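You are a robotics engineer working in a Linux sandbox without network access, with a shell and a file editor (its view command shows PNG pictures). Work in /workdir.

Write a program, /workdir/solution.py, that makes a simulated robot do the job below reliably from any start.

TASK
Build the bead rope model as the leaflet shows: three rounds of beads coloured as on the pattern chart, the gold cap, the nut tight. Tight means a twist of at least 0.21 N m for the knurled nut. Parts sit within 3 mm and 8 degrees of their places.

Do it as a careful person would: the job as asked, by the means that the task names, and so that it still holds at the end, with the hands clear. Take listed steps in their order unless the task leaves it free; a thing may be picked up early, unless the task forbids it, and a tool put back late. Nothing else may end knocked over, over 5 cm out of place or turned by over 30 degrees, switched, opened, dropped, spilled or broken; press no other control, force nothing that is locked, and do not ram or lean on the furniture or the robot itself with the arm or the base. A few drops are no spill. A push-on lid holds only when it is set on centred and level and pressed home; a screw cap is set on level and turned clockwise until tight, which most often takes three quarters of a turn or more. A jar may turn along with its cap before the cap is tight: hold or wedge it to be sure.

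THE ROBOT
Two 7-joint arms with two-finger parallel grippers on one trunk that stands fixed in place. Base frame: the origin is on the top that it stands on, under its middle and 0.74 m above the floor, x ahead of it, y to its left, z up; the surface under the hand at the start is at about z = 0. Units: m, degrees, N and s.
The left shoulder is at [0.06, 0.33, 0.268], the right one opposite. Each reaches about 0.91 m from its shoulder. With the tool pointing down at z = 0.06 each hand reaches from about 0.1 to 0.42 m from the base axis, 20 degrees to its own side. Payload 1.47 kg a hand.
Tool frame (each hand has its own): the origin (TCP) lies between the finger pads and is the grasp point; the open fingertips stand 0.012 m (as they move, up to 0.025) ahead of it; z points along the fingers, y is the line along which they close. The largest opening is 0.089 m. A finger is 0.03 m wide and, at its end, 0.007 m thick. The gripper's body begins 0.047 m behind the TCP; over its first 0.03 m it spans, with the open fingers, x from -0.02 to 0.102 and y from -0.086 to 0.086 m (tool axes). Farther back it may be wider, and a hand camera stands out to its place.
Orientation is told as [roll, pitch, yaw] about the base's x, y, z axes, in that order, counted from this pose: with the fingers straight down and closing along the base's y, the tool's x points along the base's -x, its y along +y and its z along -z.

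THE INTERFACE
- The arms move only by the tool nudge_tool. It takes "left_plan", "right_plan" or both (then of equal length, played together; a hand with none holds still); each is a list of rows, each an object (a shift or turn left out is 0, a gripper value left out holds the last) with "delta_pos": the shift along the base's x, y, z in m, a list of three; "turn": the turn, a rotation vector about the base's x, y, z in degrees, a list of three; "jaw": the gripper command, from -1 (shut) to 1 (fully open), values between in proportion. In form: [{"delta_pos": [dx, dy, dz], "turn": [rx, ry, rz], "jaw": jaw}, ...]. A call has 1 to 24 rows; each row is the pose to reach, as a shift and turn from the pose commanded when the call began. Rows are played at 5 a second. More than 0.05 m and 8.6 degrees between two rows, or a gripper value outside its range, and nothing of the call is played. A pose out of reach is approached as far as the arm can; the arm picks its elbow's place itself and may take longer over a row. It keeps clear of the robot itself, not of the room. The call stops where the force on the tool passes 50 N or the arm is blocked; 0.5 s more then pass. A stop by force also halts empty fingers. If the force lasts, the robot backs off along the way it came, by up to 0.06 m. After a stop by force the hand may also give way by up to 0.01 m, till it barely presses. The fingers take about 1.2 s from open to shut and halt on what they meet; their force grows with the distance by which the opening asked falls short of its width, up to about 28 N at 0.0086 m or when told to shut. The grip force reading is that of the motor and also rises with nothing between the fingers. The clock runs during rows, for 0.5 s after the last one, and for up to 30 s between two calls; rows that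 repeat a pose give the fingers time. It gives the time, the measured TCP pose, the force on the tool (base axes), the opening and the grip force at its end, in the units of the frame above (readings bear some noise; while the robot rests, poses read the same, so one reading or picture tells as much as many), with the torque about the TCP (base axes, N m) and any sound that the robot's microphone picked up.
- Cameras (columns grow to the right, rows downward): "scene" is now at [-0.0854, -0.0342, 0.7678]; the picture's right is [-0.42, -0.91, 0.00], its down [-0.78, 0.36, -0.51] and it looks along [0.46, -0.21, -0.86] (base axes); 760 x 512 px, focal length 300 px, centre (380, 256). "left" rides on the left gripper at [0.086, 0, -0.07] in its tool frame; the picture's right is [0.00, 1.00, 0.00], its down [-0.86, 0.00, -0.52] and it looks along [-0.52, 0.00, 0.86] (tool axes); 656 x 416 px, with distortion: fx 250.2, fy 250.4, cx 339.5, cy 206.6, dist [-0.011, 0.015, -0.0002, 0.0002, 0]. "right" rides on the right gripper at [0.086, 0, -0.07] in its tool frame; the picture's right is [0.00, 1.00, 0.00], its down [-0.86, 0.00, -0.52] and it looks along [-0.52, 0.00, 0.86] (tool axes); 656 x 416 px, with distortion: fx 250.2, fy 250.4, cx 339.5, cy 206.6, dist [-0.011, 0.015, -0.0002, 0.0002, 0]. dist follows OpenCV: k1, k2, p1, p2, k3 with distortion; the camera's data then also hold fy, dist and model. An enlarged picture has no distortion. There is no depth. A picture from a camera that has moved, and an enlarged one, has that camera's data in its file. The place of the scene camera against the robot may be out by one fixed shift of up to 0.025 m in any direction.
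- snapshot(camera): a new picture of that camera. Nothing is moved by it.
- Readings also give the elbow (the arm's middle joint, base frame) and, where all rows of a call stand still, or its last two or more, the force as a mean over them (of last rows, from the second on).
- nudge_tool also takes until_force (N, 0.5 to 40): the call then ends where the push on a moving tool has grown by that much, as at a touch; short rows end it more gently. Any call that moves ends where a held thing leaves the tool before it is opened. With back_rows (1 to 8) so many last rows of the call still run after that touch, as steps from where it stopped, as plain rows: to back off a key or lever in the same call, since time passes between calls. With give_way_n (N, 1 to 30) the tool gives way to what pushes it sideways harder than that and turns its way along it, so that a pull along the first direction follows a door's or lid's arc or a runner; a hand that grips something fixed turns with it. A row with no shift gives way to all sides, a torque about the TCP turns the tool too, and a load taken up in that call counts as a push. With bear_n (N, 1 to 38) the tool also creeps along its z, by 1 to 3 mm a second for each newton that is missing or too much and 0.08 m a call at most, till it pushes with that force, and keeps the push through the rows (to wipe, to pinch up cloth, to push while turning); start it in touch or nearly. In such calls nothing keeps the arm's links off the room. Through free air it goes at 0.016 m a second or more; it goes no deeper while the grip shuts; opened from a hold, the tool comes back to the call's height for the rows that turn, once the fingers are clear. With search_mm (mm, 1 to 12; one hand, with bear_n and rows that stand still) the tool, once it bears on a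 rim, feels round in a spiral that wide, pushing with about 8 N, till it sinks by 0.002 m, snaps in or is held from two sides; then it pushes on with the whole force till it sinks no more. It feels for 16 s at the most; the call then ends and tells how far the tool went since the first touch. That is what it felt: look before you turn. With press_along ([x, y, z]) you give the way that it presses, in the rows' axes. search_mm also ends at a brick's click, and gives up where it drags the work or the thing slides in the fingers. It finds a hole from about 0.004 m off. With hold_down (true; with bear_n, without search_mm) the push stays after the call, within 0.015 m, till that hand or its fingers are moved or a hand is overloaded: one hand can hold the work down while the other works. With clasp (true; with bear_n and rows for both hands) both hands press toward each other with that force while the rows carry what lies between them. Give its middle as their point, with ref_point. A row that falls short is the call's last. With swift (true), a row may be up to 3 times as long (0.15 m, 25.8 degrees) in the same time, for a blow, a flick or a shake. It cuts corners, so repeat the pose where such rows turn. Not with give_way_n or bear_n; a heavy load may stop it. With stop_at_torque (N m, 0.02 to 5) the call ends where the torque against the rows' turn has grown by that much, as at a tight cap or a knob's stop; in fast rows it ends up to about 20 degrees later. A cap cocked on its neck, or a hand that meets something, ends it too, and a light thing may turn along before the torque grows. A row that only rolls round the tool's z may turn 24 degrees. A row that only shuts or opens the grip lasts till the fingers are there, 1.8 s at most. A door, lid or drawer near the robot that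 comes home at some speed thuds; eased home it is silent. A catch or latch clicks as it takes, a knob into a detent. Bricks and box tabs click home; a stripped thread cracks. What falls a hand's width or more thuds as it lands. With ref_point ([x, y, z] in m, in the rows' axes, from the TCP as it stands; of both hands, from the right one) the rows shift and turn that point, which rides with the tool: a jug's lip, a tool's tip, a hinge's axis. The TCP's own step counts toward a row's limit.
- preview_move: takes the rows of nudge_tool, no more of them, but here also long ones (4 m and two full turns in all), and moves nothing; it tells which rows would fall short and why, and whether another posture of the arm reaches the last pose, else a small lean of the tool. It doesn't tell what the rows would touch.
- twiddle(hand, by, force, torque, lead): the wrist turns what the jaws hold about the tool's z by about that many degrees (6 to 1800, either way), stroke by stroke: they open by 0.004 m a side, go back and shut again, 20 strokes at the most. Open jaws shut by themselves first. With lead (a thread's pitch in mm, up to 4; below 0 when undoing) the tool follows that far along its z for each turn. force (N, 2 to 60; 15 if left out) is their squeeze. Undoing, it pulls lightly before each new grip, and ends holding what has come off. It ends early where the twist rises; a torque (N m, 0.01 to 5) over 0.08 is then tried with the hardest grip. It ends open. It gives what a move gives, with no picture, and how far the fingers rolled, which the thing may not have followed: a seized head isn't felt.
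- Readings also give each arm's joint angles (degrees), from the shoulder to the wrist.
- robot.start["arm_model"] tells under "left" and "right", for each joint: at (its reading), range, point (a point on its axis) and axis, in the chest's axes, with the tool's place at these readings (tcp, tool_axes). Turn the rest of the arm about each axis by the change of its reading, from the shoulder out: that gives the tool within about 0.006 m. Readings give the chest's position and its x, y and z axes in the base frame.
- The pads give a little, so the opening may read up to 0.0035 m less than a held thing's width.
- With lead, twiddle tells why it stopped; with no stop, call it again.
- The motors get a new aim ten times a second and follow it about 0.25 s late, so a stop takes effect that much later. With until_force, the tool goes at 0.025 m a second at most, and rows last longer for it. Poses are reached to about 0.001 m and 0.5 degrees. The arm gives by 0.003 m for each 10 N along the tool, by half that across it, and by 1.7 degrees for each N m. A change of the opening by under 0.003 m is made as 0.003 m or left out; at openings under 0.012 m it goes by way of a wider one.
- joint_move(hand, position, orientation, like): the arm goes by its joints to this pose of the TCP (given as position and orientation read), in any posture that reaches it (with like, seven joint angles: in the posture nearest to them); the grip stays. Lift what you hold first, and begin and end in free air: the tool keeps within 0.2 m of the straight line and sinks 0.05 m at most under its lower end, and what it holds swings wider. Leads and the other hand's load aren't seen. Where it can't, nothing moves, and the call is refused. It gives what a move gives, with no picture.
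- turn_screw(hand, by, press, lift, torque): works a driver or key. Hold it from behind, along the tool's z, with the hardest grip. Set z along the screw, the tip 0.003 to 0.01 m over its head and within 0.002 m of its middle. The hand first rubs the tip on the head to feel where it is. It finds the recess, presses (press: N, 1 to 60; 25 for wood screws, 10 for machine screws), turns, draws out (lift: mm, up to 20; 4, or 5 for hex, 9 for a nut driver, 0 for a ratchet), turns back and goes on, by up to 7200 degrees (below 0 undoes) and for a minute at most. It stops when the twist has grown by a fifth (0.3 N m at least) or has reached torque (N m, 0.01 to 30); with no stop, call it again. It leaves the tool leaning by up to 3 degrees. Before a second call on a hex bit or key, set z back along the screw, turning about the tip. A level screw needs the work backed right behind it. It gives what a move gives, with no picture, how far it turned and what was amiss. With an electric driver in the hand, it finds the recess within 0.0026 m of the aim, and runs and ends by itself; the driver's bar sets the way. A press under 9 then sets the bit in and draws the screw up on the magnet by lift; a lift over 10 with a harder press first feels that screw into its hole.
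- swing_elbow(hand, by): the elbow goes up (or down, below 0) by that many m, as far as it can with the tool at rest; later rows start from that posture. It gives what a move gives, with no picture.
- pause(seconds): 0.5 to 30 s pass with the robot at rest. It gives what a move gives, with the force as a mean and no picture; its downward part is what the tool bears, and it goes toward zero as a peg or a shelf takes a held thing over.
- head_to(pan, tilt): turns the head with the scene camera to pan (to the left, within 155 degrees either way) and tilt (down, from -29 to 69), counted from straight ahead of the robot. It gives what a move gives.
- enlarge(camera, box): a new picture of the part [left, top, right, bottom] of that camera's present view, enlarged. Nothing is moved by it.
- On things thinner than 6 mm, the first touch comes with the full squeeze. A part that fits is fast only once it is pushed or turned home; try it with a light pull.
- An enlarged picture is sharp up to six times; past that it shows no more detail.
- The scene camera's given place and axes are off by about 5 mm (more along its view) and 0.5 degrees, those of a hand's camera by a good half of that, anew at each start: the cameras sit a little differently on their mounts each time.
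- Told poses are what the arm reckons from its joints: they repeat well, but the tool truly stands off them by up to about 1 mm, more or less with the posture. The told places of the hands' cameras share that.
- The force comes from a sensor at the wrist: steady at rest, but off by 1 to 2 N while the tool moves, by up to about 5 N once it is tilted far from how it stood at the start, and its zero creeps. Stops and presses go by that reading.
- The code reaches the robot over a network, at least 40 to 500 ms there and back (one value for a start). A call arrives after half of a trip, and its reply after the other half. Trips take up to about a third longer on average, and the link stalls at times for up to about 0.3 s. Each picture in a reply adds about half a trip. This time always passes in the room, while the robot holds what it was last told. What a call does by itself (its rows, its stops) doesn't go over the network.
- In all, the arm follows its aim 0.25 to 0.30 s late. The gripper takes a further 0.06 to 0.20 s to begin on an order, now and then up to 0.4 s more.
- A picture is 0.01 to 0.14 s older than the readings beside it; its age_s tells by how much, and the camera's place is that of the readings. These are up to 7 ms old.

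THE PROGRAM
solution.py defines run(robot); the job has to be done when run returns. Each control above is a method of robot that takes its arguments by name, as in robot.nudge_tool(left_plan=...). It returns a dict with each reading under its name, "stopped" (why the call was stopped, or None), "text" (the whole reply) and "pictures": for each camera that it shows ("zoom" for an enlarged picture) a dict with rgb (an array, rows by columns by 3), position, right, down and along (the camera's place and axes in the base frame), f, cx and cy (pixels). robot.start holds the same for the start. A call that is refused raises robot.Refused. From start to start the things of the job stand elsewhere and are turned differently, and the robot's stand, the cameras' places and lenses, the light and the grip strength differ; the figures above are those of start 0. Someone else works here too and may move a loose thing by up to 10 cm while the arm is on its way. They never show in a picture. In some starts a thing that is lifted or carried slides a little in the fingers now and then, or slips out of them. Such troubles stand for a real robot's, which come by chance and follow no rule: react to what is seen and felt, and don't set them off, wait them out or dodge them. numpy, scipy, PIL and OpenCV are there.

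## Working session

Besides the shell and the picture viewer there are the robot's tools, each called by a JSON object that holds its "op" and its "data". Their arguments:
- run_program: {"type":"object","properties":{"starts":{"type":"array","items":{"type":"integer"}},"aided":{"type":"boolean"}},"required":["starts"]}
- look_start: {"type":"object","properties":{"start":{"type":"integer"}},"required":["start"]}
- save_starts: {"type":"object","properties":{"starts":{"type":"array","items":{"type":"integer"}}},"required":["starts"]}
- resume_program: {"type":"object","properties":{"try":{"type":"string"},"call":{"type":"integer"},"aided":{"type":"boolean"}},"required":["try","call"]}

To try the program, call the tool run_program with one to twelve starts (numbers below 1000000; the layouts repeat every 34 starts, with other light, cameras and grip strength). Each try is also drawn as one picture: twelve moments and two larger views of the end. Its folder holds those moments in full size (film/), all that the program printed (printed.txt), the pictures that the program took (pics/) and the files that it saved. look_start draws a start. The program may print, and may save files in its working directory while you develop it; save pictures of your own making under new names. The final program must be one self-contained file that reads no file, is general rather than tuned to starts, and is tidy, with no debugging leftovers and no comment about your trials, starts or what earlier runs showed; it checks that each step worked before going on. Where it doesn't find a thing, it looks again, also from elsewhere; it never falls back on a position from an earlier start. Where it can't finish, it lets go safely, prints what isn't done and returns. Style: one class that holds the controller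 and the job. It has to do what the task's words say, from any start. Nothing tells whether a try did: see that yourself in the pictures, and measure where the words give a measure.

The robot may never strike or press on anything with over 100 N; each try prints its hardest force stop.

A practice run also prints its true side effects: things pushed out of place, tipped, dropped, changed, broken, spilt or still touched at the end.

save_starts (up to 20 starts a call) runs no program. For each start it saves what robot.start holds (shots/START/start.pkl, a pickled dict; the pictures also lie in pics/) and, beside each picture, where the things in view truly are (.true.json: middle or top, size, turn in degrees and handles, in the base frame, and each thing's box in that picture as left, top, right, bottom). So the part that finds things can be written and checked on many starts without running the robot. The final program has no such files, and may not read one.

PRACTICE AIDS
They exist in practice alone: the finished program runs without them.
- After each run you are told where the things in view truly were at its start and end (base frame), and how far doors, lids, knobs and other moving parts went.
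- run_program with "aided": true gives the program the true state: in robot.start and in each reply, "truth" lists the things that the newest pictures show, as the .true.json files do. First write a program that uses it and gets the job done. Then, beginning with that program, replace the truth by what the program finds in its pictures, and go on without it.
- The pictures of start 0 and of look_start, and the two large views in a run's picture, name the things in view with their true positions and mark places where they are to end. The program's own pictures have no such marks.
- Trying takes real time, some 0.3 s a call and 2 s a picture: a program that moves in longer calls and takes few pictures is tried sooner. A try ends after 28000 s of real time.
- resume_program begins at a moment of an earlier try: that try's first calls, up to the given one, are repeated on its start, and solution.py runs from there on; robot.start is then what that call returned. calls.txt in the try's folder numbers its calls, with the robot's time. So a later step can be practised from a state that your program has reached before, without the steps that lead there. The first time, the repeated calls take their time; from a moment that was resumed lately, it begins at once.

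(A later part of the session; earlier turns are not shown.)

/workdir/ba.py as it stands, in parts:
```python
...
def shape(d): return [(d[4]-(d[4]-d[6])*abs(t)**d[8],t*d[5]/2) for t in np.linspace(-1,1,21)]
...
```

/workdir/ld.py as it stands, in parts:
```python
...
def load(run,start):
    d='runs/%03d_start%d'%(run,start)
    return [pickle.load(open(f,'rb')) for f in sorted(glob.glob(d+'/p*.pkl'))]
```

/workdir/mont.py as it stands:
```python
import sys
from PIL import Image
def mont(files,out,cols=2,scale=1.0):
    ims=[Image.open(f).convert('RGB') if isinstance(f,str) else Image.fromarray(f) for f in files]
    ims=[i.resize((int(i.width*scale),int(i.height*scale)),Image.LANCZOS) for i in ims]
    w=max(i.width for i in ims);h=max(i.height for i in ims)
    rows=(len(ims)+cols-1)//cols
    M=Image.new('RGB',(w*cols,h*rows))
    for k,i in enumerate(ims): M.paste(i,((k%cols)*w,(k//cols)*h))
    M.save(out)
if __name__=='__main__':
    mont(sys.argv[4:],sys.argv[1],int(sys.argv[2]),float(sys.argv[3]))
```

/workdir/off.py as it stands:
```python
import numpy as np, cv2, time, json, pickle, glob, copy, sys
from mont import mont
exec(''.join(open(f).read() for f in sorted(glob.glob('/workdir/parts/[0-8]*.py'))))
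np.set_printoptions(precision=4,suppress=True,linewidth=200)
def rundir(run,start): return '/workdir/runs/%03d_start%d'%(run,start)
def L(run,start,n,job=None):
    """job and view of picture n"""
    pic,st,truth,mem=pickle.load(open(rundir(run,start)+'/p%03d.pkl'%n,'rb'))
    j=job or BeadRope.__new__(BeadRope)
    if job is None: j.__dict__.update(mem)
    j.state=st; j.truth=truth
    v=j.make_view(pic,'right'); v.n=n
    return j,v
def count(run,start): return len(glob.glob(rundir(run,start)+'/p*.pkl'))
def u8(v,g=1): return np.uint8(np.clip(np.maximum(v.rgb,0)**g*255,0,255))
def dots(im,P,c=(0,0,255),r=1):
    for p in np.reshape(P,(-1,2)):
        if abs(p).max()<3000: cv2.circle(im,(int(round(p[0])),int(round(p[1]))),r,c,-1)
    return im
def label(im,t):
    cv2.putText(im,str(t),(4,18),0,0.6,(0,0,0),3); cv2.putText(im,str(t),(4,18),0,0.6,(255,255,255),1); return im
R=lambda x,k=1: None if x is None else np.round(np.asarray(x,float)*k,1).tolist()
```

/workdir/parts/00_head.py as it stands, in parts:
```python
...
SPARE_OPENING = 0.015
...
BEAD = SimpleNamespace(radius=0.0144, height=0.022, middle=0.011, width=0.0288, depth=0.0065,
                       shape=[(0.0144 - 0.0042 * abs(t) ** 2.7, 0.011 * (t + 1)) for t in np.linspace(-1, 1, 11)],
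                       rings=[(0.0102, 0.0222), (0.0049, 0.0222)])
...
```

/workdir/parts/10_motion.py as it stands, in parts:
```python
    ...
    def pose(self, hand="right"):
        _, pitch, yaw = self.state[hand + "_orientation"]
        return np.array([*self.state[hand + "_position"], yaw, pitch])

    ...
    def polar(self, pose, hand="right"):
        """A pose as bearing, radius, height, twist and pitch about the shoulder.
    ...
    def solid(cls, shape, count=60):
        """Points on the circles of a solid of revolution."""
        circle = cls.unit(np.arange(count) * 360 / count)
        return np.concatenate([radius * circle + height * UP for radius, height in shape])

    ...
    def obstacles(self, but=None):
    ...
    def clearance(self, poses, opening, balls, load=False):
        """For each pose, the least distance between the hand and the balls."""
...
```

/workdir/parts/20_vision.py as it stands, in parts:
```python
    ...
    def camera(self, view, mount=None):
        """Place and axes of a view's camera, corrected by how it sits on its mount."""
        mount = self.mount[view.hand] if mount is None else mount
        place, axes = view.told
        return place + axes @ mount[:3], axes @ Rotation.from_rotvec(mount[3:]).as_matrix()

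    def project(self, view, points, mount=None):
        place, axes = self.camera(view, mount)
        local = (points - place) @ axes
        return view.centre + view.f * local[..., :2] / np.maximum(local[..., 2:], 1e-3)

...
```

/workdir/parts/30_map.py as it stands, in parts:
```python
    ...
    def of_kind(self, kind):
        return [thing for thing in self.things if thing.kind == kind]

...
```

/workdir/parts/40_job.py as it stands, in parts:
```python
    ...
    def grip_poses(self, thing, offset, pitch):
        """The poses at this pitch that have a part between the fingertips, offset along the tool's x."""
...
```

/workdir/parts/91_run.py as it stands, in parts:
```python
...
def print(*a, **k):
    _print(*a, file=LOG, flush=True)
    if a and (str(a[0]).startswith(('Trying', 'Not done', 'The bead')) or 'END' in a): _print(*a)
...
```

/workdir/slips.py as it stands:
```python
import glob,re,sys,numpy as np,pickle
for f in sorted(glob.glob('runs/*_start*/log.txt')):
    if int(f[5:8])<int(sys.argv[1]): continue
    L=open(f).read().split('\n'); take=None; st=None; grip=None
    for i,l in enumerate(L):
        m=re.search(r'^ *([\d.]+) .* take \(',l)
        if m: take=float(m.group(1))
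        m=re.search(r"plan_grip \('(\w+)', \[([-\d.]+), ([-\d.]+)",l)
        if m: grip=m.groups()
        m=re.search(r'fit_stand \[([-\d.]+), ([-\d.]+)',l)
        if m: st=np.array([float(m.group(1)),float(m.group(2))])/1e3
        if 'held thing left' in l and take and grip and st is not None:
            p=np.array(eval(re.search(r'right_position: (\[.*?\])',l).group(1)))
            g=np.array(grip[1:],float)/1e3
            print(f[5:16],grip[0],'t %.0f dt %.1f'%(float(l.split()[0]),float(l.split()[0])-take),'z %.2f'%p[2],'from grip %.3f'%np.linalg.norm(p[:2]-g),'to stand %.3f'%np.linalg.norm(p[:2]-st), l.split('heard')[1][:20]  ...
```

{"op": "run_program", "data": {"starts": [7,10,11,12,14,15,16,18], "aided": true}}

```text
start 7: the program ran to its end; ended at 782 s after 693 calls; force stops 0; side effects: none; picture: runs/021_start7/film.png
truly, at the start (base frame, m): pin stand middle [0.459, -0.252, 0.068], turned -46.0 degrees; pink model bead middle [0.442, -0.48, 0.011], turned -101.0 degrees; yellow model bead middle [0.69, -0.467, 0.011], turned -159.0 degrees; teal model bead middle [0.557, -0.414, 0.011], turned 154.0 degrees; pink model bead middle [0.53, -0.174, 0.011], turned -41.0 degrees; yellow model bead middle [0.244, 0.093, 0.011], turned 116.0 degrees; teal model bead middle [0.651, -0.396, 0.011], turned -69.0 degrees; teal model bead middle [0.491, -0.403, 0.011], turned 73.0 degrees; pink model bead middle [0.592, -0.202, 0.011], turned 81.0 degrees; yellow model bead middle [0.273, 0.031, 0.011], turned 110.0 degrees; teal model bead middle [0.374, -0.189, 0.011], turned -60.0 degrees; pink model bead middle [0.222, -0.295, 0.011], turned 112.0 degrees; yellow model bead middle [0.287, -0.225, 0.011], turned 108.0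 degrees; yellow model bead middle [0.53, -0.346, 0.011], turned -51.0 degrees; teal model bead middle [0.356, -0.354, 0.011], turned -127.0 degrees; pink model bead middle [0.579, -0.299, 0.011], turned 108.0 degrees
truly, at the end (base frame, m): pin stand middle [0.459, -0.252, 0.068], turned -46.0 degrees; pink model bead middle [0.468, -0.221, 0.081], turned -56.0 degrees; yellow model bead middle [0.45, -0.283, 0.059], turned -119.0 degrees; teal model bead middle [0.482, -0.275, 0.059], turned -166.0 degrees; pink model bead middle [0.491, -0.244, 0.059], turned -44.0 degrees; yellow model bead middle [0.244, 0.093, 0.011], turned 116.0 degrees; teal model bead middle [0.556, -0.274, 0.014], turned -151.0 degrees; teal model bead middle [0.468, -0.221, 0.037], turned 92.0 degrees; pink model bead middle [0.482, -0.276, 0.037], turned 130.0 degrees; yellow model bead middle [0.482, -0.275, 0.081], turned 68.0 degrees; teal model bead middle [0.436, -0.227, 0.059], turned -76.0 degrees; pink model bead middle [0.222, -0.295, 0.011], turned 112.0 degrees; yellow model bead middle [0.428, -0.26, 0.037], turned 96.0 degrees; yellow model bead middle [0.49, -0.244, 0.037], turned -20.0 degrees; teal model bead middle [0.45, -0.284, 0.037], turned -90.0 degrees; pink model bead middle [0.436, -0.228, 0.037], turned 124.0 degrees
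Trying again: a part slipped out of the fingers
Trying again: a part slipped out of the fingers
Trying again: no teal part was found within reach
Trying again: no teal part was found within reach
Trying again: no teal part was found within reach
Trying again: no teal part was found within reach
Trying again: no teal part was found within reach
Trying again: no teal part was found within reach
Trying again: no teal part was found within reach
Trying again: no teal part was found within reach
Trying again: no teal part was found within reach
Trying again: no teal part was found within reach
Trying again: no teal part was found within reach
Trying again: no teal part was found within reach
Not done: round 3 of the beads, the gold cap, the nut on the rod, the nut tight
 782.0 END 560 s real, calls 693 [3, 2, 3, 2, 3, 2] False False False []

start 10: the program ran to its end; ended at 1288 s after 846 calls; force stops 0; side effects: none; picture: runs/021_start10/film.png
truly, at the start (base frame, m): pin stand middle [0.388, -0.226, 0.068], turned -44.0 degrees; pink model bead middle [0.514, -0.651, 0.011], turned 92.0 degrees; yellow model bead middle [0.552, -0.225, 0.011], turned 70.0 degrees; teal model bead middle [0.772, -0.509, 0.011], turned 159.0 degrees; pink model bead middle [0.307, -0.008, 0.011], turned -21.0 degrees; yellow model bead middle [0.429, -0.077, 0.011], turned 117.0 degrees; teal model bead middle [0.429, -0.439, 0.011], turned -166.0 degrees; teal model bead middle [0.529, -0.477, 0.011], turned -124.0 degrees; pink model bead middle [0.454, -0.36, 0.011], turned 37.0 degrees; yellow model bead middle [0.173, -0.365, 0.011], turned 163.0 degrees; teal model bead middle [0.197, -0.059, 0.011], turned 82.0 degrees; pink model bead middle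 [0.3, -0.37, 0.011], turned -86.0 degrees; yellow model bead middle [0.541, -0.582, 0.011], turned -169.0 degrees; yellow model bead middle [0.287, -0.303, 0.011], turned -17.0 degrees; teal model bead middle [0.234, 0.038, 0.011], turned -85.0 degrees; pink model bead middle [0.373, -0.606, 0.011], turned -85.0 degrees
truly, at the end (base frame, m): pin stand middle [0.388, -0.226, 0.068], turned -44.0 degrees; yellow model bead middle [0.419, -0.218, 0.037], turned 123.0 degrees; teal model bead middle [0.356, -0.236, 0.081], turned -2.0 degrees; pink model bead middle [0.357, -0.236, 0.059], turned -64.0 degrees; yellow model bead middle [0.381, -0.259, 0.059], turned 141.0 degrees; teal model bead middle [0.396, -0.194, 0.037], turned -130.0 degrees; teal model bead middle [0.365, -0.204, 0.059], turned -75.0 degrees; pink model bead middle [0.411, -0.25, 0.037], turned -128.0 degrees; yellow model bead middle [0.413, -0.25, 0.081], turned -109.0 degrees; pink model bead middle [0.364, -0.204, 0.037], turned -54.0 degrees; yellow model bead middle [0.396, -0.195, 0.059], turned -121.0 degrees; yellow model bead middle [0.356, -0.235, 0.037], turned -10.0 degrees; teal model bead middle [0.412, -0.25, 0.059], turned -112.0 degrees; pink model bead middle [0.396, -0.195, 0.081], turned -16.0 degrees; yellow model bead middle [0.364, -0.204, 0.081], turned 35.0 degrees; teal model bead middle [0.42, -0.217, 0.081], turned 37.0 degrees
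Trying again: a part slipped out of the fingers
The bead rope model is built and its nut is tight.
1287.9 END 923 s real, calls 846 [3, 3, 3, 3, 3, 3] True True True [13.0, 22.0, 33.0, 47.0, 33.0]

start 11: the program ran to its end; ended at 792 s after 681 calls; force stops 0; side effects: none; picture: runs/021_start11/film.png
truly, at the start (base frame, m): pin stand middle [0.481, -0.252, 0.068], turned -135.0 degrees; pink model bead middle [0.263, -0.23, 0.011], turned 96.0 degrees; yellow model bead middle [0.414, -0.398, 0.011], turned -11.0 degrees; teal model bead middle [0.653, -0.498, 0.011], turned -52.0 degrees; pink model bead middle [0.321, -0.201, 0.011], turned -26.0 degrees; yellow model bead middle [0.216, -0.077, 0.011], turned 55.0 degrees; teal model bead middle [0.276, -0.444, 0.011], turned 23.0 degrees; teal model bead middle [0.227, -0.164, 0.011], turned -18.0 degrees; pink model bead middle [0.336, -0.416, 0.011], turned 81.0 degrees; yellow model bead middle [0.153, -0.046, 0.011], turned 173.0 degrees; teal model bead middle [0.155, -0.127, 0.011], turned -81.0 degrees; pink model bead middle [0.202, -0.356, 0.011], turned -140.0 degrees; yellow model bead middle [0.614, -0.194, 0.011], turned -114.0 degrees; yellow model bead middle [0.361, -0.3, 0.011], turned -8.0 degrees; teal model bead middle [0.219, 0.019, 0.011], turned -81.0 degrees; pink model bead middle [0.492, -0.511, 0.011], turned 119.0 degrees
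truly, at the end (base frame, m): pin stand middle [0.481, -0.252, 0.068], turned -135.0 degrees; pink model bead middle [0.457, -0.276, 0.059], turned 101.0 degrees; yellow model bead middle [0.504, -0.228, 0.037], turned 29.0 degrees; teal model bead middle [0.449, -0.244, 0.059], turned -6.0 degrees; pink model bead middle [0.513, -0.261, 0.037], turned -32.0 degrees; yellow model bead middle [0.472, -0.22, 0.059], turned 28.0 degrees; teal model bead middle [0.512, -0.261, 0.059], turned 53.0 degrees; teal model bead middle [0.489, -0.283, 0.037], turned -51.0 degrees; pink model bead middle [0.449, -0.244, 0.037], turned 130.0 degrees; yellow model bead middle [0.512, -0.261, 0.081], turned 133.0 degrees; teal model bead middle [0.457, -0.276, 0.081], turned -108.0 degrees; pink model bead middle [0.472, -0.221, 0.081], turned -112.0 degrees; yellow model bead middle [0.489, -0.284, 0.059], turned -94.0 degrees; yellow model bead middle [0.457, -0.277, 0.037], turned 32.0 degrees; teal model bead middle [0.504, -0.229, 0.081], turned -127.0 degrees; pink model bead middle [0.503, -0.228, 0.059], turned 160.0 degrees
Trying again: no pink part was found within reach
Trying again: no pink part was found within reach
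Trying again: no pink part was found within reach
Trying again: no pink part was found within reach
Trying again: no pink part was found within reach
Trying again: no pink part was found within reach
Trying again: no pink part was found within reach
Trying again: no pink part was found within reach
Trying again: no pink part was found within reach
Trying again: no pink part was found within reach
Trying again: no pink part was found within reach
Trying again: no pink part was found within reach
Trying again: no pink part was found within reach
Trying again: no pink part was found within reach
Trying again: no pink part was found within reach
Trying again: no pink part was found within reach
Not done: round 3 of the beads, the gold cap, the nut on the rod, the nut tight
 792.5 END 538 s real, calls 681 [3, 3, 3, 3, 3, 2] False False False []

start 12: the program ran to its end; ended at 1067 s after 801 calls; force stops 0; side effects: none; picture: runs/021_start12/film.png
truly, at the start (base frame, m): pin stand middle [0.474, -0.219, 0.068], turned -45.0 degrees; pink model bead middle [0.414, -0.527, 0.011], turned 165.0 degrees; yellow model bead middle [0.612, -0.48, 0.011], turned 30.0 degrees; teal model bead middle [0.58, -0.388, 0.011], turned 144.0 degrees; pink model bead middle [0.255, -0.07, 0.011], turned -6.0 degrees; yellow model bead middle [0.319, -0.211, 0.011], turned -150.0 degrees; teal model bead middle [0.494, -0.391, 0.011], turned -53.0 degrees; teal model bead middle [0.687, -0.559, 0.011], turned -119.0 degrees; pink model bead middle [0.393, -0.374, 0.011], turned -15.0 degrees; yellow model bead middle [0.216, -0.273, 0.011], turned -30.0 degrees; teal model bead middle [0.167, -0.132, 0.011], turned 157.0 degrees; pink model bead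 middle [0.433, -0.104, 0.011], turned -156.0 degrees; yellow model bead middle [0.563, -0.292, 0.011], turned -179.0 degrees; yellow model bead middle [0.516, -0.498, 0.011], turned 46.0 degrees; teal model bead middle [0.684, -0.275, 0.011], turned -40.0 degrees; pink model bead middle [0.345, -0.32, 0.011], turned -131.0 degrees
truly, at the end (base frame, m): pin stand middle [0.474, -0.219, 0.068], turned -45.0 degrees; pink model bead middle [0.465, -0.25, 0.081], turned -137.0 degrees; yellow model bead middle [0.466, -0.251, 0.059], turned -70.0 degrees; teal model bead middle [0.465, -0.251, 0.037], turned -171.0 degrees; pink model bead middle [0.482, -0.187, 0.081], turned -38.0 degrees; yellow model bead middle [0.442, -0.227, 0.037], turned 176.0 degrees; teal model bead middle [0.482, -0.188, 0.037], turned -49.0 degrees; teal model bead middle [0.506, -0.21, 0.081], turned -148.0 degrees; pink model bead middle [0.443, -0.228, 0.059], turned 2.0 degrees; yellow model bead middle [0.449, -0.195, 0.081], turned -154.0 degrees; teal model bead middle [0.442, -0.228, 0.081], turned 106.0 degrees; pink model bead middle [0.497, -0.242, 0.037], turned -164.0 degrees; yellow model bead middle [0.506, -0.211, 0.037], turned -152.0 degrees; yellow model bead middle [0.482, -0.187, 0.059], turned 97.0 degrees; teal model bead middle [0.451, -0.196, 0.059], turned 2.0 degrees; pink model bead middle [0.451, -0.196, 0.037], turned -102.0 degrees
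Trying again: a part slipped out of the fingers
Trying again: a part slipped out of the fingers
The bead rope model is built and its nut is tight.
1066.9 END 913 s real, calls 801 [3, 3, 3, 3, 3, 3] True True True [21.0, 25.0, 39.0, 35.0, 41.0]

start 14: the program ran to its end; ended at 1264 s after 801 calls; force stops 0; side effects: none; picture: runs/021_start14/film.png
truly, at the start (base frame, m): pin stand middle [0.479, -0.205, 0.068], turned -35.0 degrees; pink model bead middle [0.404, -0.335, 0.011], turned 32.0 degrees; yellow model bead middle [0.659, -0.607, 0.011], turned -66.0 degrees; teal model bead middle [0.581, -0.38, 0.011], turned 121.0 degrees; pink model bead middle [0.059, -0.112, 0.011], turned 176.0 degrees; yellow model bead middle [0.44, -0.036, 0.011], turned -58.0 degrees; teal model bead middle [0.724, -0.52, 0.011], turned -25.0 degrees; teal model bead middle [0.625, -0.251, 0.011], turned -3.0 degrees; pink model bead middle [0.332, -0.268, 0.011], turned 168.0 degrees; yellow model bead middle [0.139, -0.064, 0.011], turned 170.0 degrees; teal model bead middle [0.17, 0.003, 0.011], turned -162.0 degrees; pink model bead middle [0.239, -0.094, 0.011], turned 21.0 degrees; yellow model bead middle [0.27, -0.152, 0.011], turned 146.0 degrees; yellow model bead middle [0.54, -0.48, 0.011], turned -30.0 degrees; teal model bead middle [0.259, -0.328, 0.011], turned -37.0 degrees; pink model bead middle [0.467, -0.384, 0.011], turned 65.0 degrees
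truly, at the end (base frame, m): pin stand middle [0.479, -0.205, 0.068], turned -35.0 degrees; pink model bead middle [0.506, -0.224, 0.037], turned 84.0 degrees; yellow model bead middle [0.452, -0.187, 0.081], turned -17.0 degrees; teal model bead middle [0.476, -0.238, 0.037], turned 147.0 degrees; yellow model bead middle [0.482, -0.173, 0.059], turned -70.0 degrees; teal model bead middle [0.452, -0.187, 0.059], turned 22.0 degrees; teal model bead middle [0.483, -0.172, 0.037], turned 17.0 degrees; pink model bead middle [0.452, -0.187, 0.037], turned -168.0 degrees; yellow model bead middle [0.506, -0.224, 0.081], turned 120.0 degrees; teal model bead middle [0.506, -0.223, 0.059], turned 175.0 degrees; pink model bead middle [0.482, -0.173, 0.081], turned 8.0 degrees; yellow model bead middle [0.509, -0.192, 0.037], turned 149.0 degrees; yellow model bead middle [0.477, -0.238, 0.059], turned 13.0 degrees; teal model bead middle [0.449, -0.22, 0.081], turned -24.0 degrees; pink model bead middle [0.509, -0.19, 0.059], turned 104.0 degrees; yellow model bead middle [0.45, -0.219, 0.037], turned 22.0 degrees
The bead rope model is built and its nut is tight.
1263.6 END 928 s real, calls 801 [3, 3, 3, 3, 3, 3] True True True [16.0, 21.0, 32.0, 44.0, 42.0]

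start 15: the program ran to its end; ended at 1127 s after 814 calls; force stops 0; side effects: none; picture: runs/021_start15/film.png
truly, at the start (base frame, m): pin stand middle [0.485, -0.145, 0.068], turned -44.0 degrees; pink model bead middle [0.595, -0.501, 0.011], turned 122.0 degrees; yellow model bead middle [0.516, -0.453, 0.011], turned 165.0 degrees; teal model bead middle [0.636, -0.229, 0.011], turned 40.0 degrees; pink model bead middle [0.267, -0.1, 0.011], turned 133.0 degrees; yellow model bead middle [0.291, -0.155, 0.011], turned 63.0 degrees; teal model bead middle [0.516, -0.532, 0.011], turned 113.0 degrees; teal model bead middle [0.357, -0.116, 0.011], turned -65.0 degrees; pink model bead middle [0.464, -0.497, 0.011], turned 22.0 degrees; yellow model bead middle [0.057, -0.118, 0.011], turned 145.0 degrees; teal model bead middle [0.216, -0.007, 0.011], turned 70.0 degrees; pink model bead middle [0.272, 0.061, 0.011], turned -28.0 degrees; yellow model bead middle [0.513, -0.348, 0.011], turned 53.0 degrees; yellow model bead middle [0.327, -0.44, 0.011], turned -165.0 degrees; teal model bead middle [0.44, -0.252, 0.011], turned 20.0 degrees; pink model bead middle [0.357, -0.257, 0.011], turned -38.0 degrees
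truly, at the end (base frame, m): pin stand middle [0.485, -0.145, 0.068], turned -44.0 degrees; pink model bead middle [0.476, -0.177, 0.081], turned 165.0 degrees; yellow model bead middle [0.493, -0.112, 0.059], turned -139.0 degrees; teal model bead middle [0.508, -0.168, 0.059], turned 72.0 degrees; pink model bead middle [0.461, -0.121, 0.037], turned 96.0 degrees; yellow model bead middle [0.516, -0.135, 0.037], turned 74.0 degrees; teal model bead middle [0.516, -0.136, 0.081], turned 131.0 degrees; teal model bead middle [0.493, -0.112, 0.037], turned -69.0 degrees; pink model bead middle [0.516, -0.135, 0.059], turned 85.0 degrees; yellow model bead middle [0.46, -0.121, 0.081], turned -149.0 degrees; teal model bead middle [0.453, -0.154, 0.081], turned 28.0 degrees; pink model bead middle [0.452, -0.153, 0.059], turned -73.0 degrees; yellow model bead middle [0.453, -0.154, 0.037], turned 76.0 degrees; yellow model bead middle [0.477, -0.177, 0.059], turned 144.0 degrees; teal model bead middle [0.477, -0.177, 0.037], turned 54.0 degrees; pink model bead middle [0.508, -0.168, 0.037], turned -27.0 degrees
The bead rope model is built and its nut is tight.
1126.7 END 906 s real, calls 814 [3, 3, 3, 3, 3, 3] True True True [17.0, 25.0, 33.0, 45.0, 34.0]

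start 16: the program ran to its end; ended at 1273 s after 742 calls; force stops 0; side effects: none; picture: runs/021_start16/film.png
truly, at the start (base frame, m): pin stand middle [0.534, -0.209, 0.068], turned 139.0 degrees; pink model bead middle [0.404, -0.358, 0.011], turned 106.0 degrees; yellow model bead middle [0.647, -0.477, 0.011], turned 130.0 degrees; teal model bead middle [0.598, -0.386, 0.011], turned -131.0 degrees; pink model bead middle [0.395, -0.109, 0.011], turned -126.0 degrees; yellow model bead middle [0.531, -0.407, 0.011], turned -123.0 degrees; teal model bead middle [0.778, -0.465, 0.011], turned -135.0 degrees; teal model bead middle [0.449, -0.064, 0.011], turned -151.0 degrees; pink model bead middle [0.577, -0.486, 0.011], turned -129.0 degrees; yellow model bead middle [0.283, -0.102, 0.011], turned -177.0 degrees; teal model bead middle [0.344, -0.226, 0.011], turned -115.0 degrees; pink model bead middle [0.411, -0.273, 0.011], turned 147.0 degrees; yellow model bead middle [0.339, -0.313, 0.011], turned 108.0 degrees; yellow model bead middle [0.657, -0.363, 0.011], turned 22.0 degrees; teal model bead middle [0.375, -0.057, 0.011], turned -115.0 degrees; pink model bead middle [0.272, -0.377, 0.011], turned 89.0 degrees
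truly, at the end (base frame, m): pin stand middle [0.534, -0.209, 0.068], turned 139.0 degrees; pink model bead middle [0.565, -0.198, 0.059], turned 130.0 degrees; yellow model bead middle [0.56, -0.23, 0.081], turned -107.0 degrees; teal model bead middle [0.541, -0.177, 0.037], turned -91.0 degrees; pink model bead middle [0.504, -0.22, 0.059], turned -162.0 degrees; yellow model bead middle [0.566, -0.199, 0.037], turned -97.0 degrees; teal model bead middle [0.566, -0.197, 0.081], turned 136.0 degrees; teal model bead middle [0.529, -0.241, 0.037], turned -165.0 degrees; pink model bead middle [0.541, -0.176, 0.081], turned -82.0 degrees; teal model bead middle [0.56, -0.23, 0.059], turned -107.0 degrees; pink model bead middle [0.559, -0.231, 0.037], turned 161.0 degrees; yellow model bead middle [0.541, -0.177, 0.059], turned 140.0 degrees; yellow model bead middle [0.503, -0.22, 0.037], turned 51.0 degrees; teal model bead middle [0.51, -0.188, 0.059], turned -123.0 degrees; yellow model bead middle [0.51, -0.188, 0.081], turned 76.0 degrees; teal model bead middle [0.504, -0.22, 0.081], turned -32.0 degrees
The bead rope model is built and its nut is tight.
1272.9 END 862 s real, calls 742 [3, 3, 3, 3, 3, 3] True True True [16.0, 24.0, 36.0, 51.0, 34.0]

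start 18: the program ran to its end; ended at 1464 s after 872 calls; force stops 0; side effects: none; picture: runs/021_start18/film.png
truly, at the start (base frame, m): pin stand middle [0.416, -0.228, 0.068], turned -138.0 degrees; pink model bead middle [0.658, -0.355, 0.011], turned -130.0 degrees; yellow model bead middle [0.615, -0.502, 0.011], turned 144.0 degrees; teal model bead middle [0.48, -0.406, 0.011], turned -33.0 degrees; pink model bead middle [0.269, -0.264, 0.011], turned -91.0 degrees; yellow model bead middle [0.252, 0.01, 0.011], turned -110.0 degrees; teal model bead middle [0.595, -0.606, 0.011], turned 166.0 degrees; teal model bead middle [0.35, -0.381, 0.011], turned -77.0 degrees; pink model bead middle [0.582, -0.333, 0.011], turned 94.0 degrees; yellow model bead middle [0.179, -0.055, 0.011], turned 42.0 degrees; teal model bead middle [0.533, -0.297, 0.011], turned 150.0 degrees; pink model bead middle [0.246, -0.183, 0.011], turned 72.0 degrees; yellow model bead middle [0.2, -0.306, 0.011], turned 48.0 degrees; yellow model bead middle [0.529, -0.181, 0.011], turned -15.0 degrees; teal model bead middle [0.089, -0.118, 0.011], turned 150.0 degrees; pink model bead middle [0.186, -0.114, 0.011], turned -41.0 degrees
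truly, at the end (base frame, m): pin stand middle [0.416, -0.228, 0.068], turned -138.0 degrees; pink model bead middle [0.423, -0.26, 0.081], turned -109.0 degrees; yellow model bead middle [0.422, -0.26, 0.059], turned -164.0 degrees; teal model bead middle [0.422, -0.26, 0.037], turned 6.0 degrees; pink model bead middle [0.447, -0.237, 0.037], turned -80.0 degrees; yellow model bead middle [0.44, -0.207, 0.037], turned -158.0 degrees; teal model bead middle [0.385, -0.218, 0.059], turned -122.0 degrees; teal model bead middle [0.409, -0.195, 0.037], turned -36.0 degrees; pink model bead middle [0.439, -0.206, 0.059], turned 122.0 degrees; yellow model bead middle [0.408, -0.196, 0.059], turned 3.0 degrees; teal model bead middle [0.447, -0.238, 0.059], turned 179.0 degrees; pink model bead middle [0.385, -0.219, 0.037], turned 57.0 degrees; yellow model bead middle [0.384, -0.218, 0.081], turned -91.0 degrees; yellow model bead middle [0.392, -0.251, 0.037], turned -73.0 degrees; teal model bead middle [0.391, -0.25, 0.081], turned -15.0 degrees; pink model bead middle [0.408, -0.196, 0.081], turned -60.0 degrees
The bead rope model is built and its nut is tight.
1464.0 END 1009 s real, calls 872 [3, 3, 3, 3, 3, 3] True True True [15.0, 25.0, 16.0, 29.0, 23.0, 14.0, 25.0, 29.0, 23.0, 26.0]
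```

```bash
cd /workdir; python3 slips.py 21; grep -A14 "slipped" runs/021_start7/log.txt | cut -c1-140 | tail -32; echo; grep -B3 -A5 -m1 "no pink" runs/021_start11/log.txt | cut -c1-150; grep "look_round" runs/021_start11/log.txt | head -3; python3 - <<'EOF'
import pickle,numpy as np
for s in (7,11):
    m=pickle.load(open('/workdir/runs/021_start%d/end.mem'%s,'rb')); print([(t.kind,t.place.round(3).tolist(),np.round(t.axis,2).tolist()) for t in m['things']], m['boards'])
EOF
```

```text
021_start10 pink t 80 dt 2.2 z 0.19 from grip 0.003 to stand 0.151 : thud
021_start12 teal t 98 dt 2.3 z 0.19 from grip 0.038 to stand 0.137 : thud
021_start12 yellow t 486 dt 2.7 z 0.19 from grip 0.150 to stand 0.145 : thud
021_start7/ teal t 731 dt 3.0 z 0.19 from grip 0.135 to stand 0.113 : thud
021_start7/ teal t 756 dt 1.4 z 0.19 from grip 0.001 to stand 0.180 
Trying again: a part slipped out of the fingers
 733.6 c636 p133 recover (5, [459.0, -251.8, -46.3])
 733.6 c636 p133 plan_grip ('teal', [607.7, -354.5], [180.0, 0.0], [0.2, 0.19], np.float64(-0.005))
 739.0 c644 p136 fit_resting (0.76, [1.1, 0.1], [-0.9, -0.4, 0.0])
 739.0 c644 p136 take (0.0439, None)
 739.0 c644 p136 plan_grip ('teal', [607.7, -353.6], [208.9, -15.0], [0.19, 0.19], np.float64(-0.005))
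 746.8 c652 p139 fit_resting (0.84, [0.7, 0.8], [0.9, 0.4, 0.0])
 754.8 c656 p139 take (0.0268, [5.0, -0.0, 20.5])
 756.2 REPLY nudge_tool stopped in row 3 (right hand): the held thing left the tool; the commanded pose is now the None | right_position: [0
Trying again: a part slipped out of the fingers
 758.6 c660 p140 recover (5, [459.0, -251.8, -46.3])
 758.6 c660 p140 plan_grip ('teal', [554.4, -273.9], [170.1, 0.0], [0.2, 0.19], np.float64(-0.005))
 764.5 c668 p143 fit_resting (0.62, [1.4, 0.0], [-0.5, 0.9, 0.0])
 764.5 c668 p143 take (0.0439, None)
 764.5 c668 p143 plan_grip NONE
Trying again: no teal part was found within reach
 768.4 c670 p144 recover (5, [459.0, -251.8, -46.3])
 768.4 c670 p144 plan_grip NONE
Trying again: no teal part was found within reach
 769.5 c672 p145 recover (5, [459.0, -251.8, -46.3])
 769.5 c672 p145 plan_grip NONE
Trying again: no teal part was found within reach
 770.6 c674 p146 recover (5, [459.0, -251.8, -46.3])
 770.6 c674 p146 plan_grip NONE

 772.4 c648 p123 seen_at (True, 'yellow', 0.84, [0.0, -0.0, 1.8], [-0.1, -0.1])
 772.4 c648 p123 confirm (True, [3, 3, 3, 2, 3, 2])
 772.4 c648 p123 plan_grip NONE
Trying again: no pink part was found within reach
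 773.8 c650 p124 recover (3, [481.3, -252.0, -14.8])
 773.8 c650 p124 plan_grip NONE
Trying again: no pink part was found within reach
 774.9 c652 p125 recover (3, [481.3, -252.0, -14.8])
 774.9 c652 p125 plan_grip NONE
  48.8 c42 p15 look_round (20, [481.3, -251.8, -14.9])
[('pink', [0.221, -0.298, 0.012], [0.0, 0.0, 1.0]), ('yellow', [0.244, 0.094, 0.012], [0.0, 0.0, 1.0]), ('cap', [0.402, -0.03, 0.012], [0.0, 0.0, 1.0]), ('nut', [0.714, -0.607, 0.012], [0.0, 0.0, 1.0]), ('teal', [0.556, -0.274, 0.012], [-0.45, 0.89, 0.0])] {'chart': array([  0.77865673,  -0.26461012, -50.50827011]), 'leaflet': array([ 5.10432812e-01, -1.96259091e-02, -4.88143584e+01])}
[('pink', [0.035, -0.071, 0.012], [0.0, 0.0, 1.0]), ('cap', [0.33, -0.029, 0.012], [0.0, 0.0, 1.0]), ('nut', [0.508, -0.401, 0.012], [0.0, 0.0, 1.0])] {'chart': array([  0.70841684,  -0.39580043, -36.75566335]), 'leaflet': array([ 4.42123387e-01, -1.67925853e-02, -4.12002880e+01])}
```

View /workdir/runs/021_start11/film/11_792s.png

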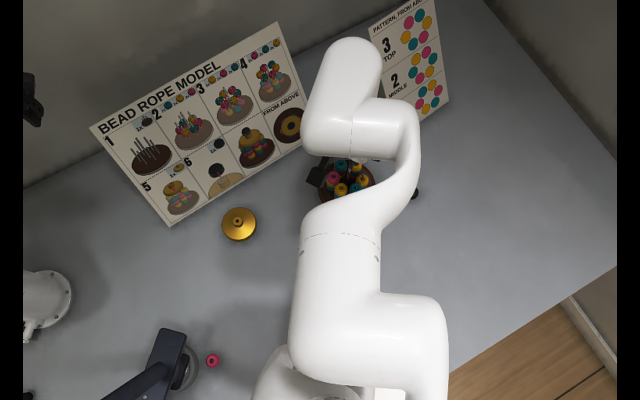

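```bash
cd /workdir; cat > t18.py <<'EOF'
from off import *
j,v=L(21,11,125)
t=j.of_kind('pink')[0]; print(t.place, j.pose())
for pitch in (0,-10,10,-20,20,-30,30,40,50):
    P=j.grip_poses(t,0.005,pitch); g=j.clearance(P,BEAD.width+SPARE_OPENING,j.obstacles(but=t))
    print(pitch,[(int(round(j.polar(p)[3])),round(x*1e3)) for p,x in zip(P,g) if x>-0.012])
EOF
python3 t18.py; grep -h "plan_grip" runs/01[89]_*/printed.txt runs/020_*/printed.txt runs/021*/log.txt | python3 -c "
import sys,re,numpy as np
for l in sys.stdin:
    m=re.search(r'\[([-\d.]+), ([-\d.]+)\], \[([-\d.]+), ([-\d.]+)\]',l)
    if m and np.hypot(float(m.group(1)),float(m.group(2)))<140: print(m.groups())" | sort -u; rm -f v/a.png; python3 - <<'EOF'
from PIL import Image
a=Image.open('/workdir/runs/021_start11/film/11_792s.png').crop((60,280,300,400)).resize((960,480),Image.LANCZOS); a.save('/workdir/v/a.png')
EOF
```

```text
[ 0.0345 -0.0711  0.012 ] [  0.4448  -0.243    0.2005 -15.2     -0.4   ]
0 []
-10 [(20, 2), (30, 1), (40, -3), (50, -8)]
10 []
-20 [(50, 1), (60, -3), (70, -8)]
20 [(250, -10)]
-30 [(61, -3), (71, -5), (81, -8)]
30 [(251, -10), (261, -8)]
40 [(252, -8), (262, -6), (272, -11)]
50 [(242, -1), (253, -4), (263, -5), (273, -6)]
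('113.1', '-10.3', '110.8', '0.0')
('119.0', '34.7', '160.3', '0.0')
('120.9', '-10.9', '130.7', '0.0')
('21.7', '-129.0', '270.6', '20.0')
('50.9', '-100.0', '20.4', '0.0')
('53.2', '-100.9', '20.4', '0.0')
('57.0', '-119.7', '160.5', '0.0')
('57.6', '-111.3', '71.2', '0.0')
('78.2', '-75.3', '61.0', '0.0')
('79.5', '50.5', '139.9', '-10.0')
('83.2', '-95.4', '319.2', '0.0')
('85.4', '-94.5', '140.8', '0.0')
```

View /workdir/v/a.png

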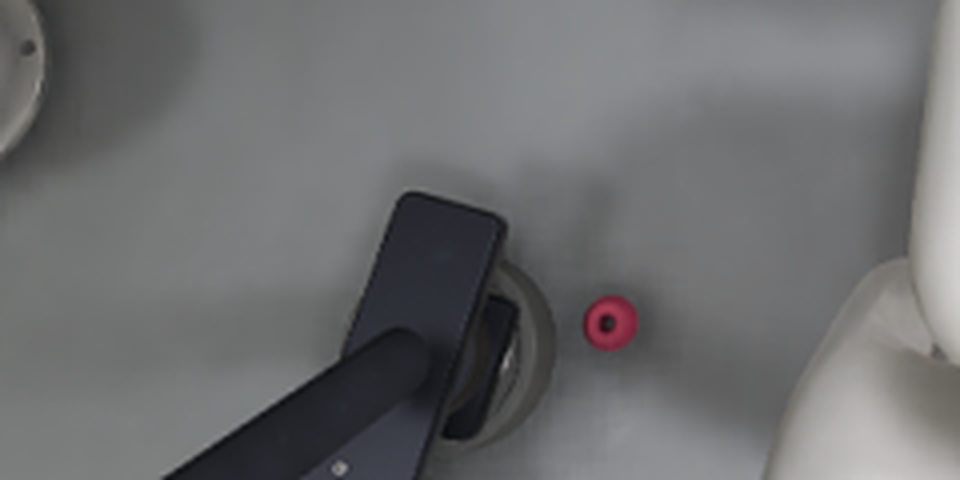

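```bash
cd /workdir; cat > t19.py <<'EOF'
from off import *
c=[]
for run,s in [(21,14),(21,15),(21,18),(20,5),(20,9),(20,6)]:
    for n in range(1,count(run,s)+1):
        pic,st,truth,mem=pickle.load(open(rundir(run,s)+'/p%03d.pkl'%n,'rb'))
        if pic.get('dist') is None: continue
        P=np.array([[0,0,0],[0,0,0.15]])-pic['position']
        A=np.array([pic[k] for k in('right','down','along')]); l=P@A.T
        px=l[:,:2]/l[:,2:]*250
        if (l[:,2]>0.02).all() and (abs(px)<[300,190]).all(): c.append((np.linalg.norm(P[0]),run,s,n,np.round(pic['position'],2).tolist()))
c.sort(); print(c[:14])
ims=[]
for k in c[:1]+c[2:12:2]:
    j,v=L(*k[1:4]); im=u8(v,0.6).copy()
    for z in (0,0.05,0.1,0.15,0.2): dots(im,j.project(v,j.solid([(0.05,z)],30)),(255,0,0))
    ims.append(label(im,k[1:]))
mont(ims,'v/a.png',2,1)
EOF
rm -f v/a.png; python3 t19.py
```

```text
[(np.float64(0.27890238435696457), 21, 15, 106, [0.1, 0.04, 0.26]), (np.float64(0.32643305592418176), 20, 6, 130, [0.16, 0.11, 0.26]), (np.float64(0.3297122685008855), 21, 18, 98, [0.2, 0.03, 0.26]), (np.float64(0.3387965318594628), 20, 6, 136, [0.18, -0.12, 0.26]), (np.float64(0.3499108743666021), 21, 14, 124, [0.2, -0.12, 0.26]), (np.float64(0.3509129806661475), 21, 14, 91, [0.23, -0.06, 0.26]), (np.float64(0.35910612637492), 20, 5, 124, [0.25, 0.01, 0.26]), (np.float64(0.35956551558791067), 20, 9, 100, [0.18, -0.18, 0.26]), (np.float64(0.36572302361213194), 20, 5, 112, [0.21, 0.15, 0.26]), (np.float64(0.36679513355550397), 21, 14, 55, [0.26, 0.01, 0.26]), (np.float64(0.367803140280232), 21, 15, 124, [0.26, -0.04, 0.26]), (np.float64(0.3695102840246804), 21, 18, 110, [0.25, -0.07, 0.26]), (np.float64(0.39000217948108956), 20, 6, 142, [0.26, 0.13, 0.26]), (np.float64(0.4446023279291281), 20, 5, 118, [0.27, -0.24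, 0.26])]
```

View /workdir/v/a.png

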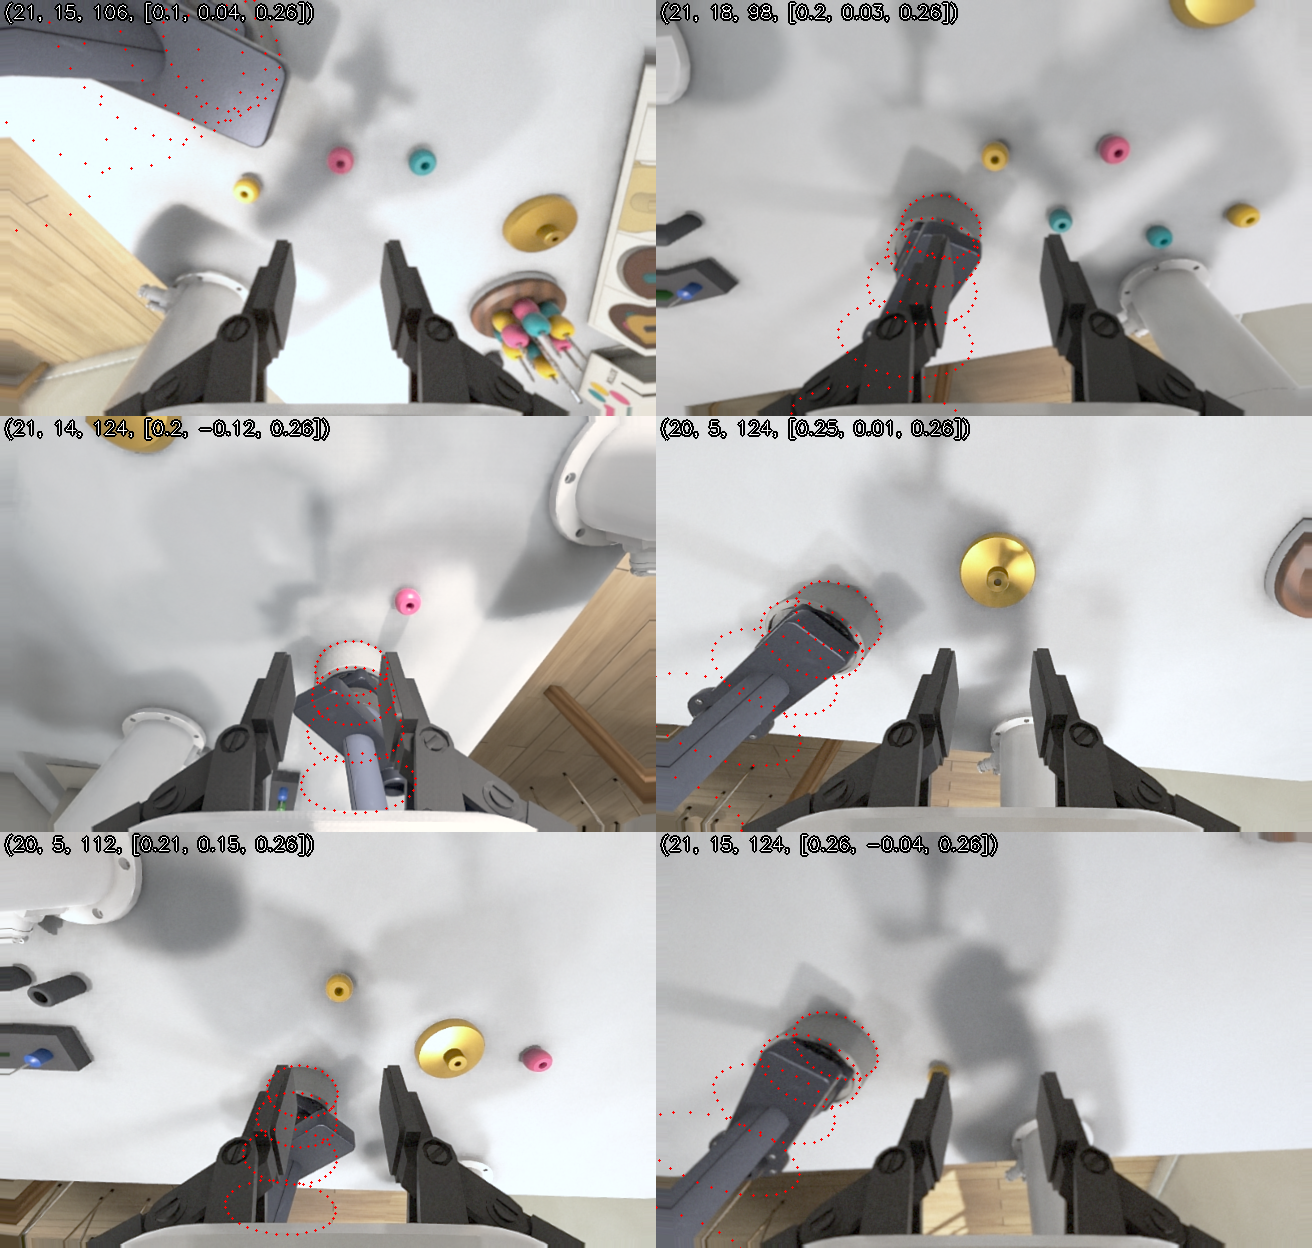

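```bash
cd /workdir; cat > t20.py <<'EOF'
from off import *
ims=[]
for k in [(21,15,106),(20,5,124),(21,14,124),(21,15,124)]:
    j,v=L(*k); pan=j.state['head pan, tilt'][0]; print(j.state['head pan, tilt'])
    A=Rotation.from_euler('z',pan,degrees=True).as_matrix()
    im=cv2.resize(u8(v,0.5),None,fx=3,fy=3)
    def line(P,c):
        q=j.project(v,np.array(P)@A.T)*3+1
        cv2.polylines(im,[np.int32(q.clip(-5000,5000))],True,c,1)
    x0,x1,w,z=map(float,sys.argv[1:5])
    line([(x0,-w,z),(x1,-w,z),(x1,w,z),(x0,w,z)],(255,0,0))
    for z in (0,0.036): line(j.solid([(0.047,z)],30),(0,255,0))
    for z in (0.1,0.15,0.2): line(j.solid([(0.014,z)],30)+[float(sys.argv[5]),0,0],(0,0,255))
    c=j.project(v,np.array([0,0,0.09]))*3
    x,y=np.clip(c-[330,280],0,np.array(im.shape[1::-1])-[660,560]).astype(int)
    ims.append(label(im[y:y+560,x:x+660].copy(),k))
mont(ims,'v/a.png',2,0.85)
EOF
rm -f v/a.png; python3 t20.py -0.08 0.06 0.028 0.095 0
```

```text
[-38.8, 54.8]
[-27.4, 61.3]
[-24.7, 61.5]
[-38.8, 54.8]
```

View /workdir/v/a.png

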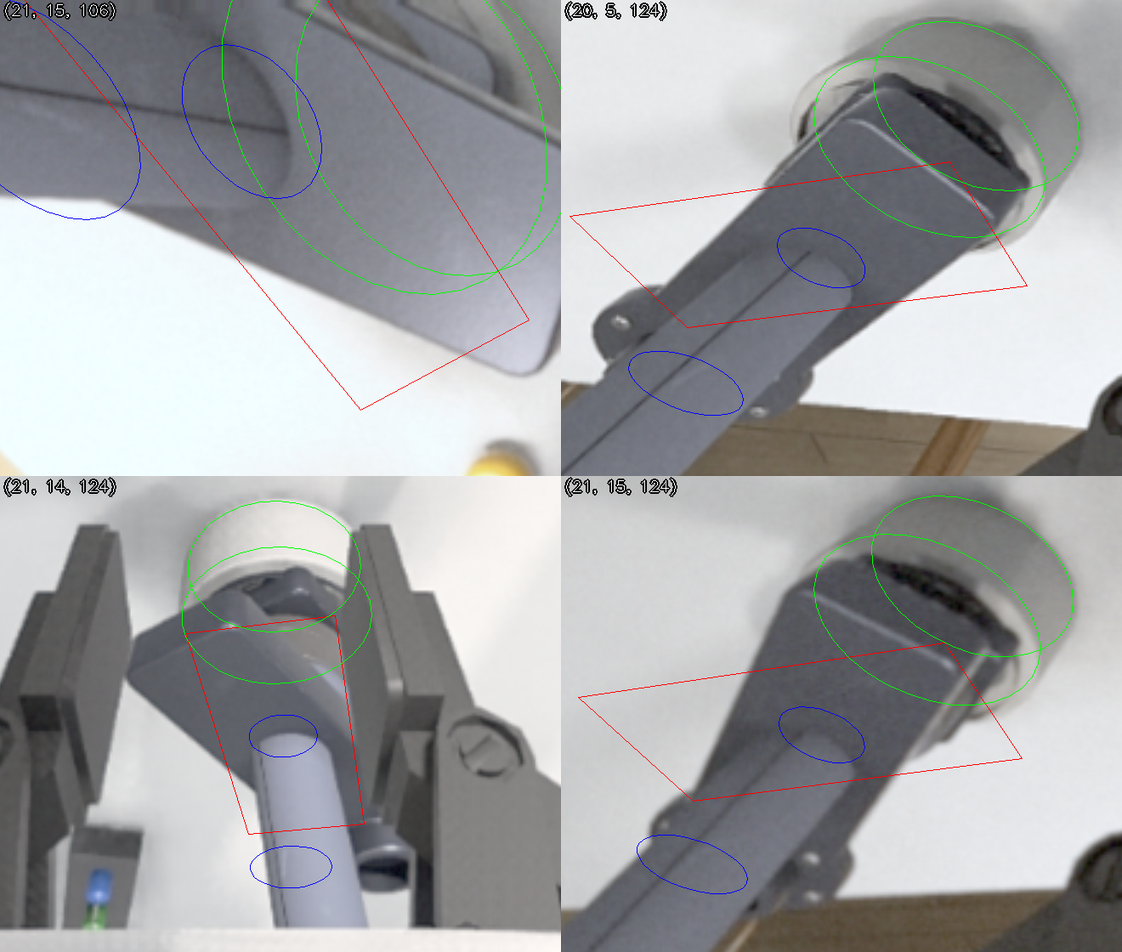

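```bash
cd /workdir; sed -i "s/pan=j.state\['head pan, tilt'\]\[0\]; print(j.state\['head pan, tilt'\])/pan=float(sys.argv[6])/" t20.py; cat > t21.py <<'EOF'
from off import *
def ray(k,px):
    j,v=L(*k); c=j.project(v,np.array([0,0,0.09]))*3
    xy=np.clip(c-[330,280],0,v.size*3-[660,560]).astype(int)
    p=(np.array(px)/0.85+xy-1)/3; o,A=j.camera(v); d=A@np.append((p-v.centre)/v.f,1); return o,d/np.linalg.norm(d)
def tri(obs):
    R_=[ray(*o) for o in obs]; M=[np.eye(3)-np.outer(d,d) for o,d in R_]
    x=np.linalg.solve(sum(M),sum(m@o for m,(o,d) in zip(M,R_))); print(R(x,1e3),[R(np.linalg.norm(m@(x-o)),1e3) for m,(o,d) in zip(M,R_)])
tri([((20,5,124),(434,220)),((21,15,124),(396,196)),((21,15,106),(545,380)),((21,14,124),(245,144))])
tri([((20,5,124),(292,118)),((21,15,124),(240,114)),((21,14,124),(128,184))])
tri([((20,5,124),(58,320)),((21,15,124),(103,348))])
tri([((20,5,124),(198,410)),((21,15,124),(250,383)),((21,14,124),(385,385))])
EOF
python3 t21.py; rm -f v/a.png; python3 t20.py -0.09 0.06 0.026 0.105 -0.004 0
```

```text
[71.2, -25.5, 106.8] [1.7, 1.4, 3.0, 3.6]
[70.6, 22.6, 104.8] [2.2, 2.1, 4.1]
[-72.8, 27.8, 108.9] [0.3, 0.3]
[-30.1, -21.4, 132.8] [0.8, 8.8, 8.0]
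```

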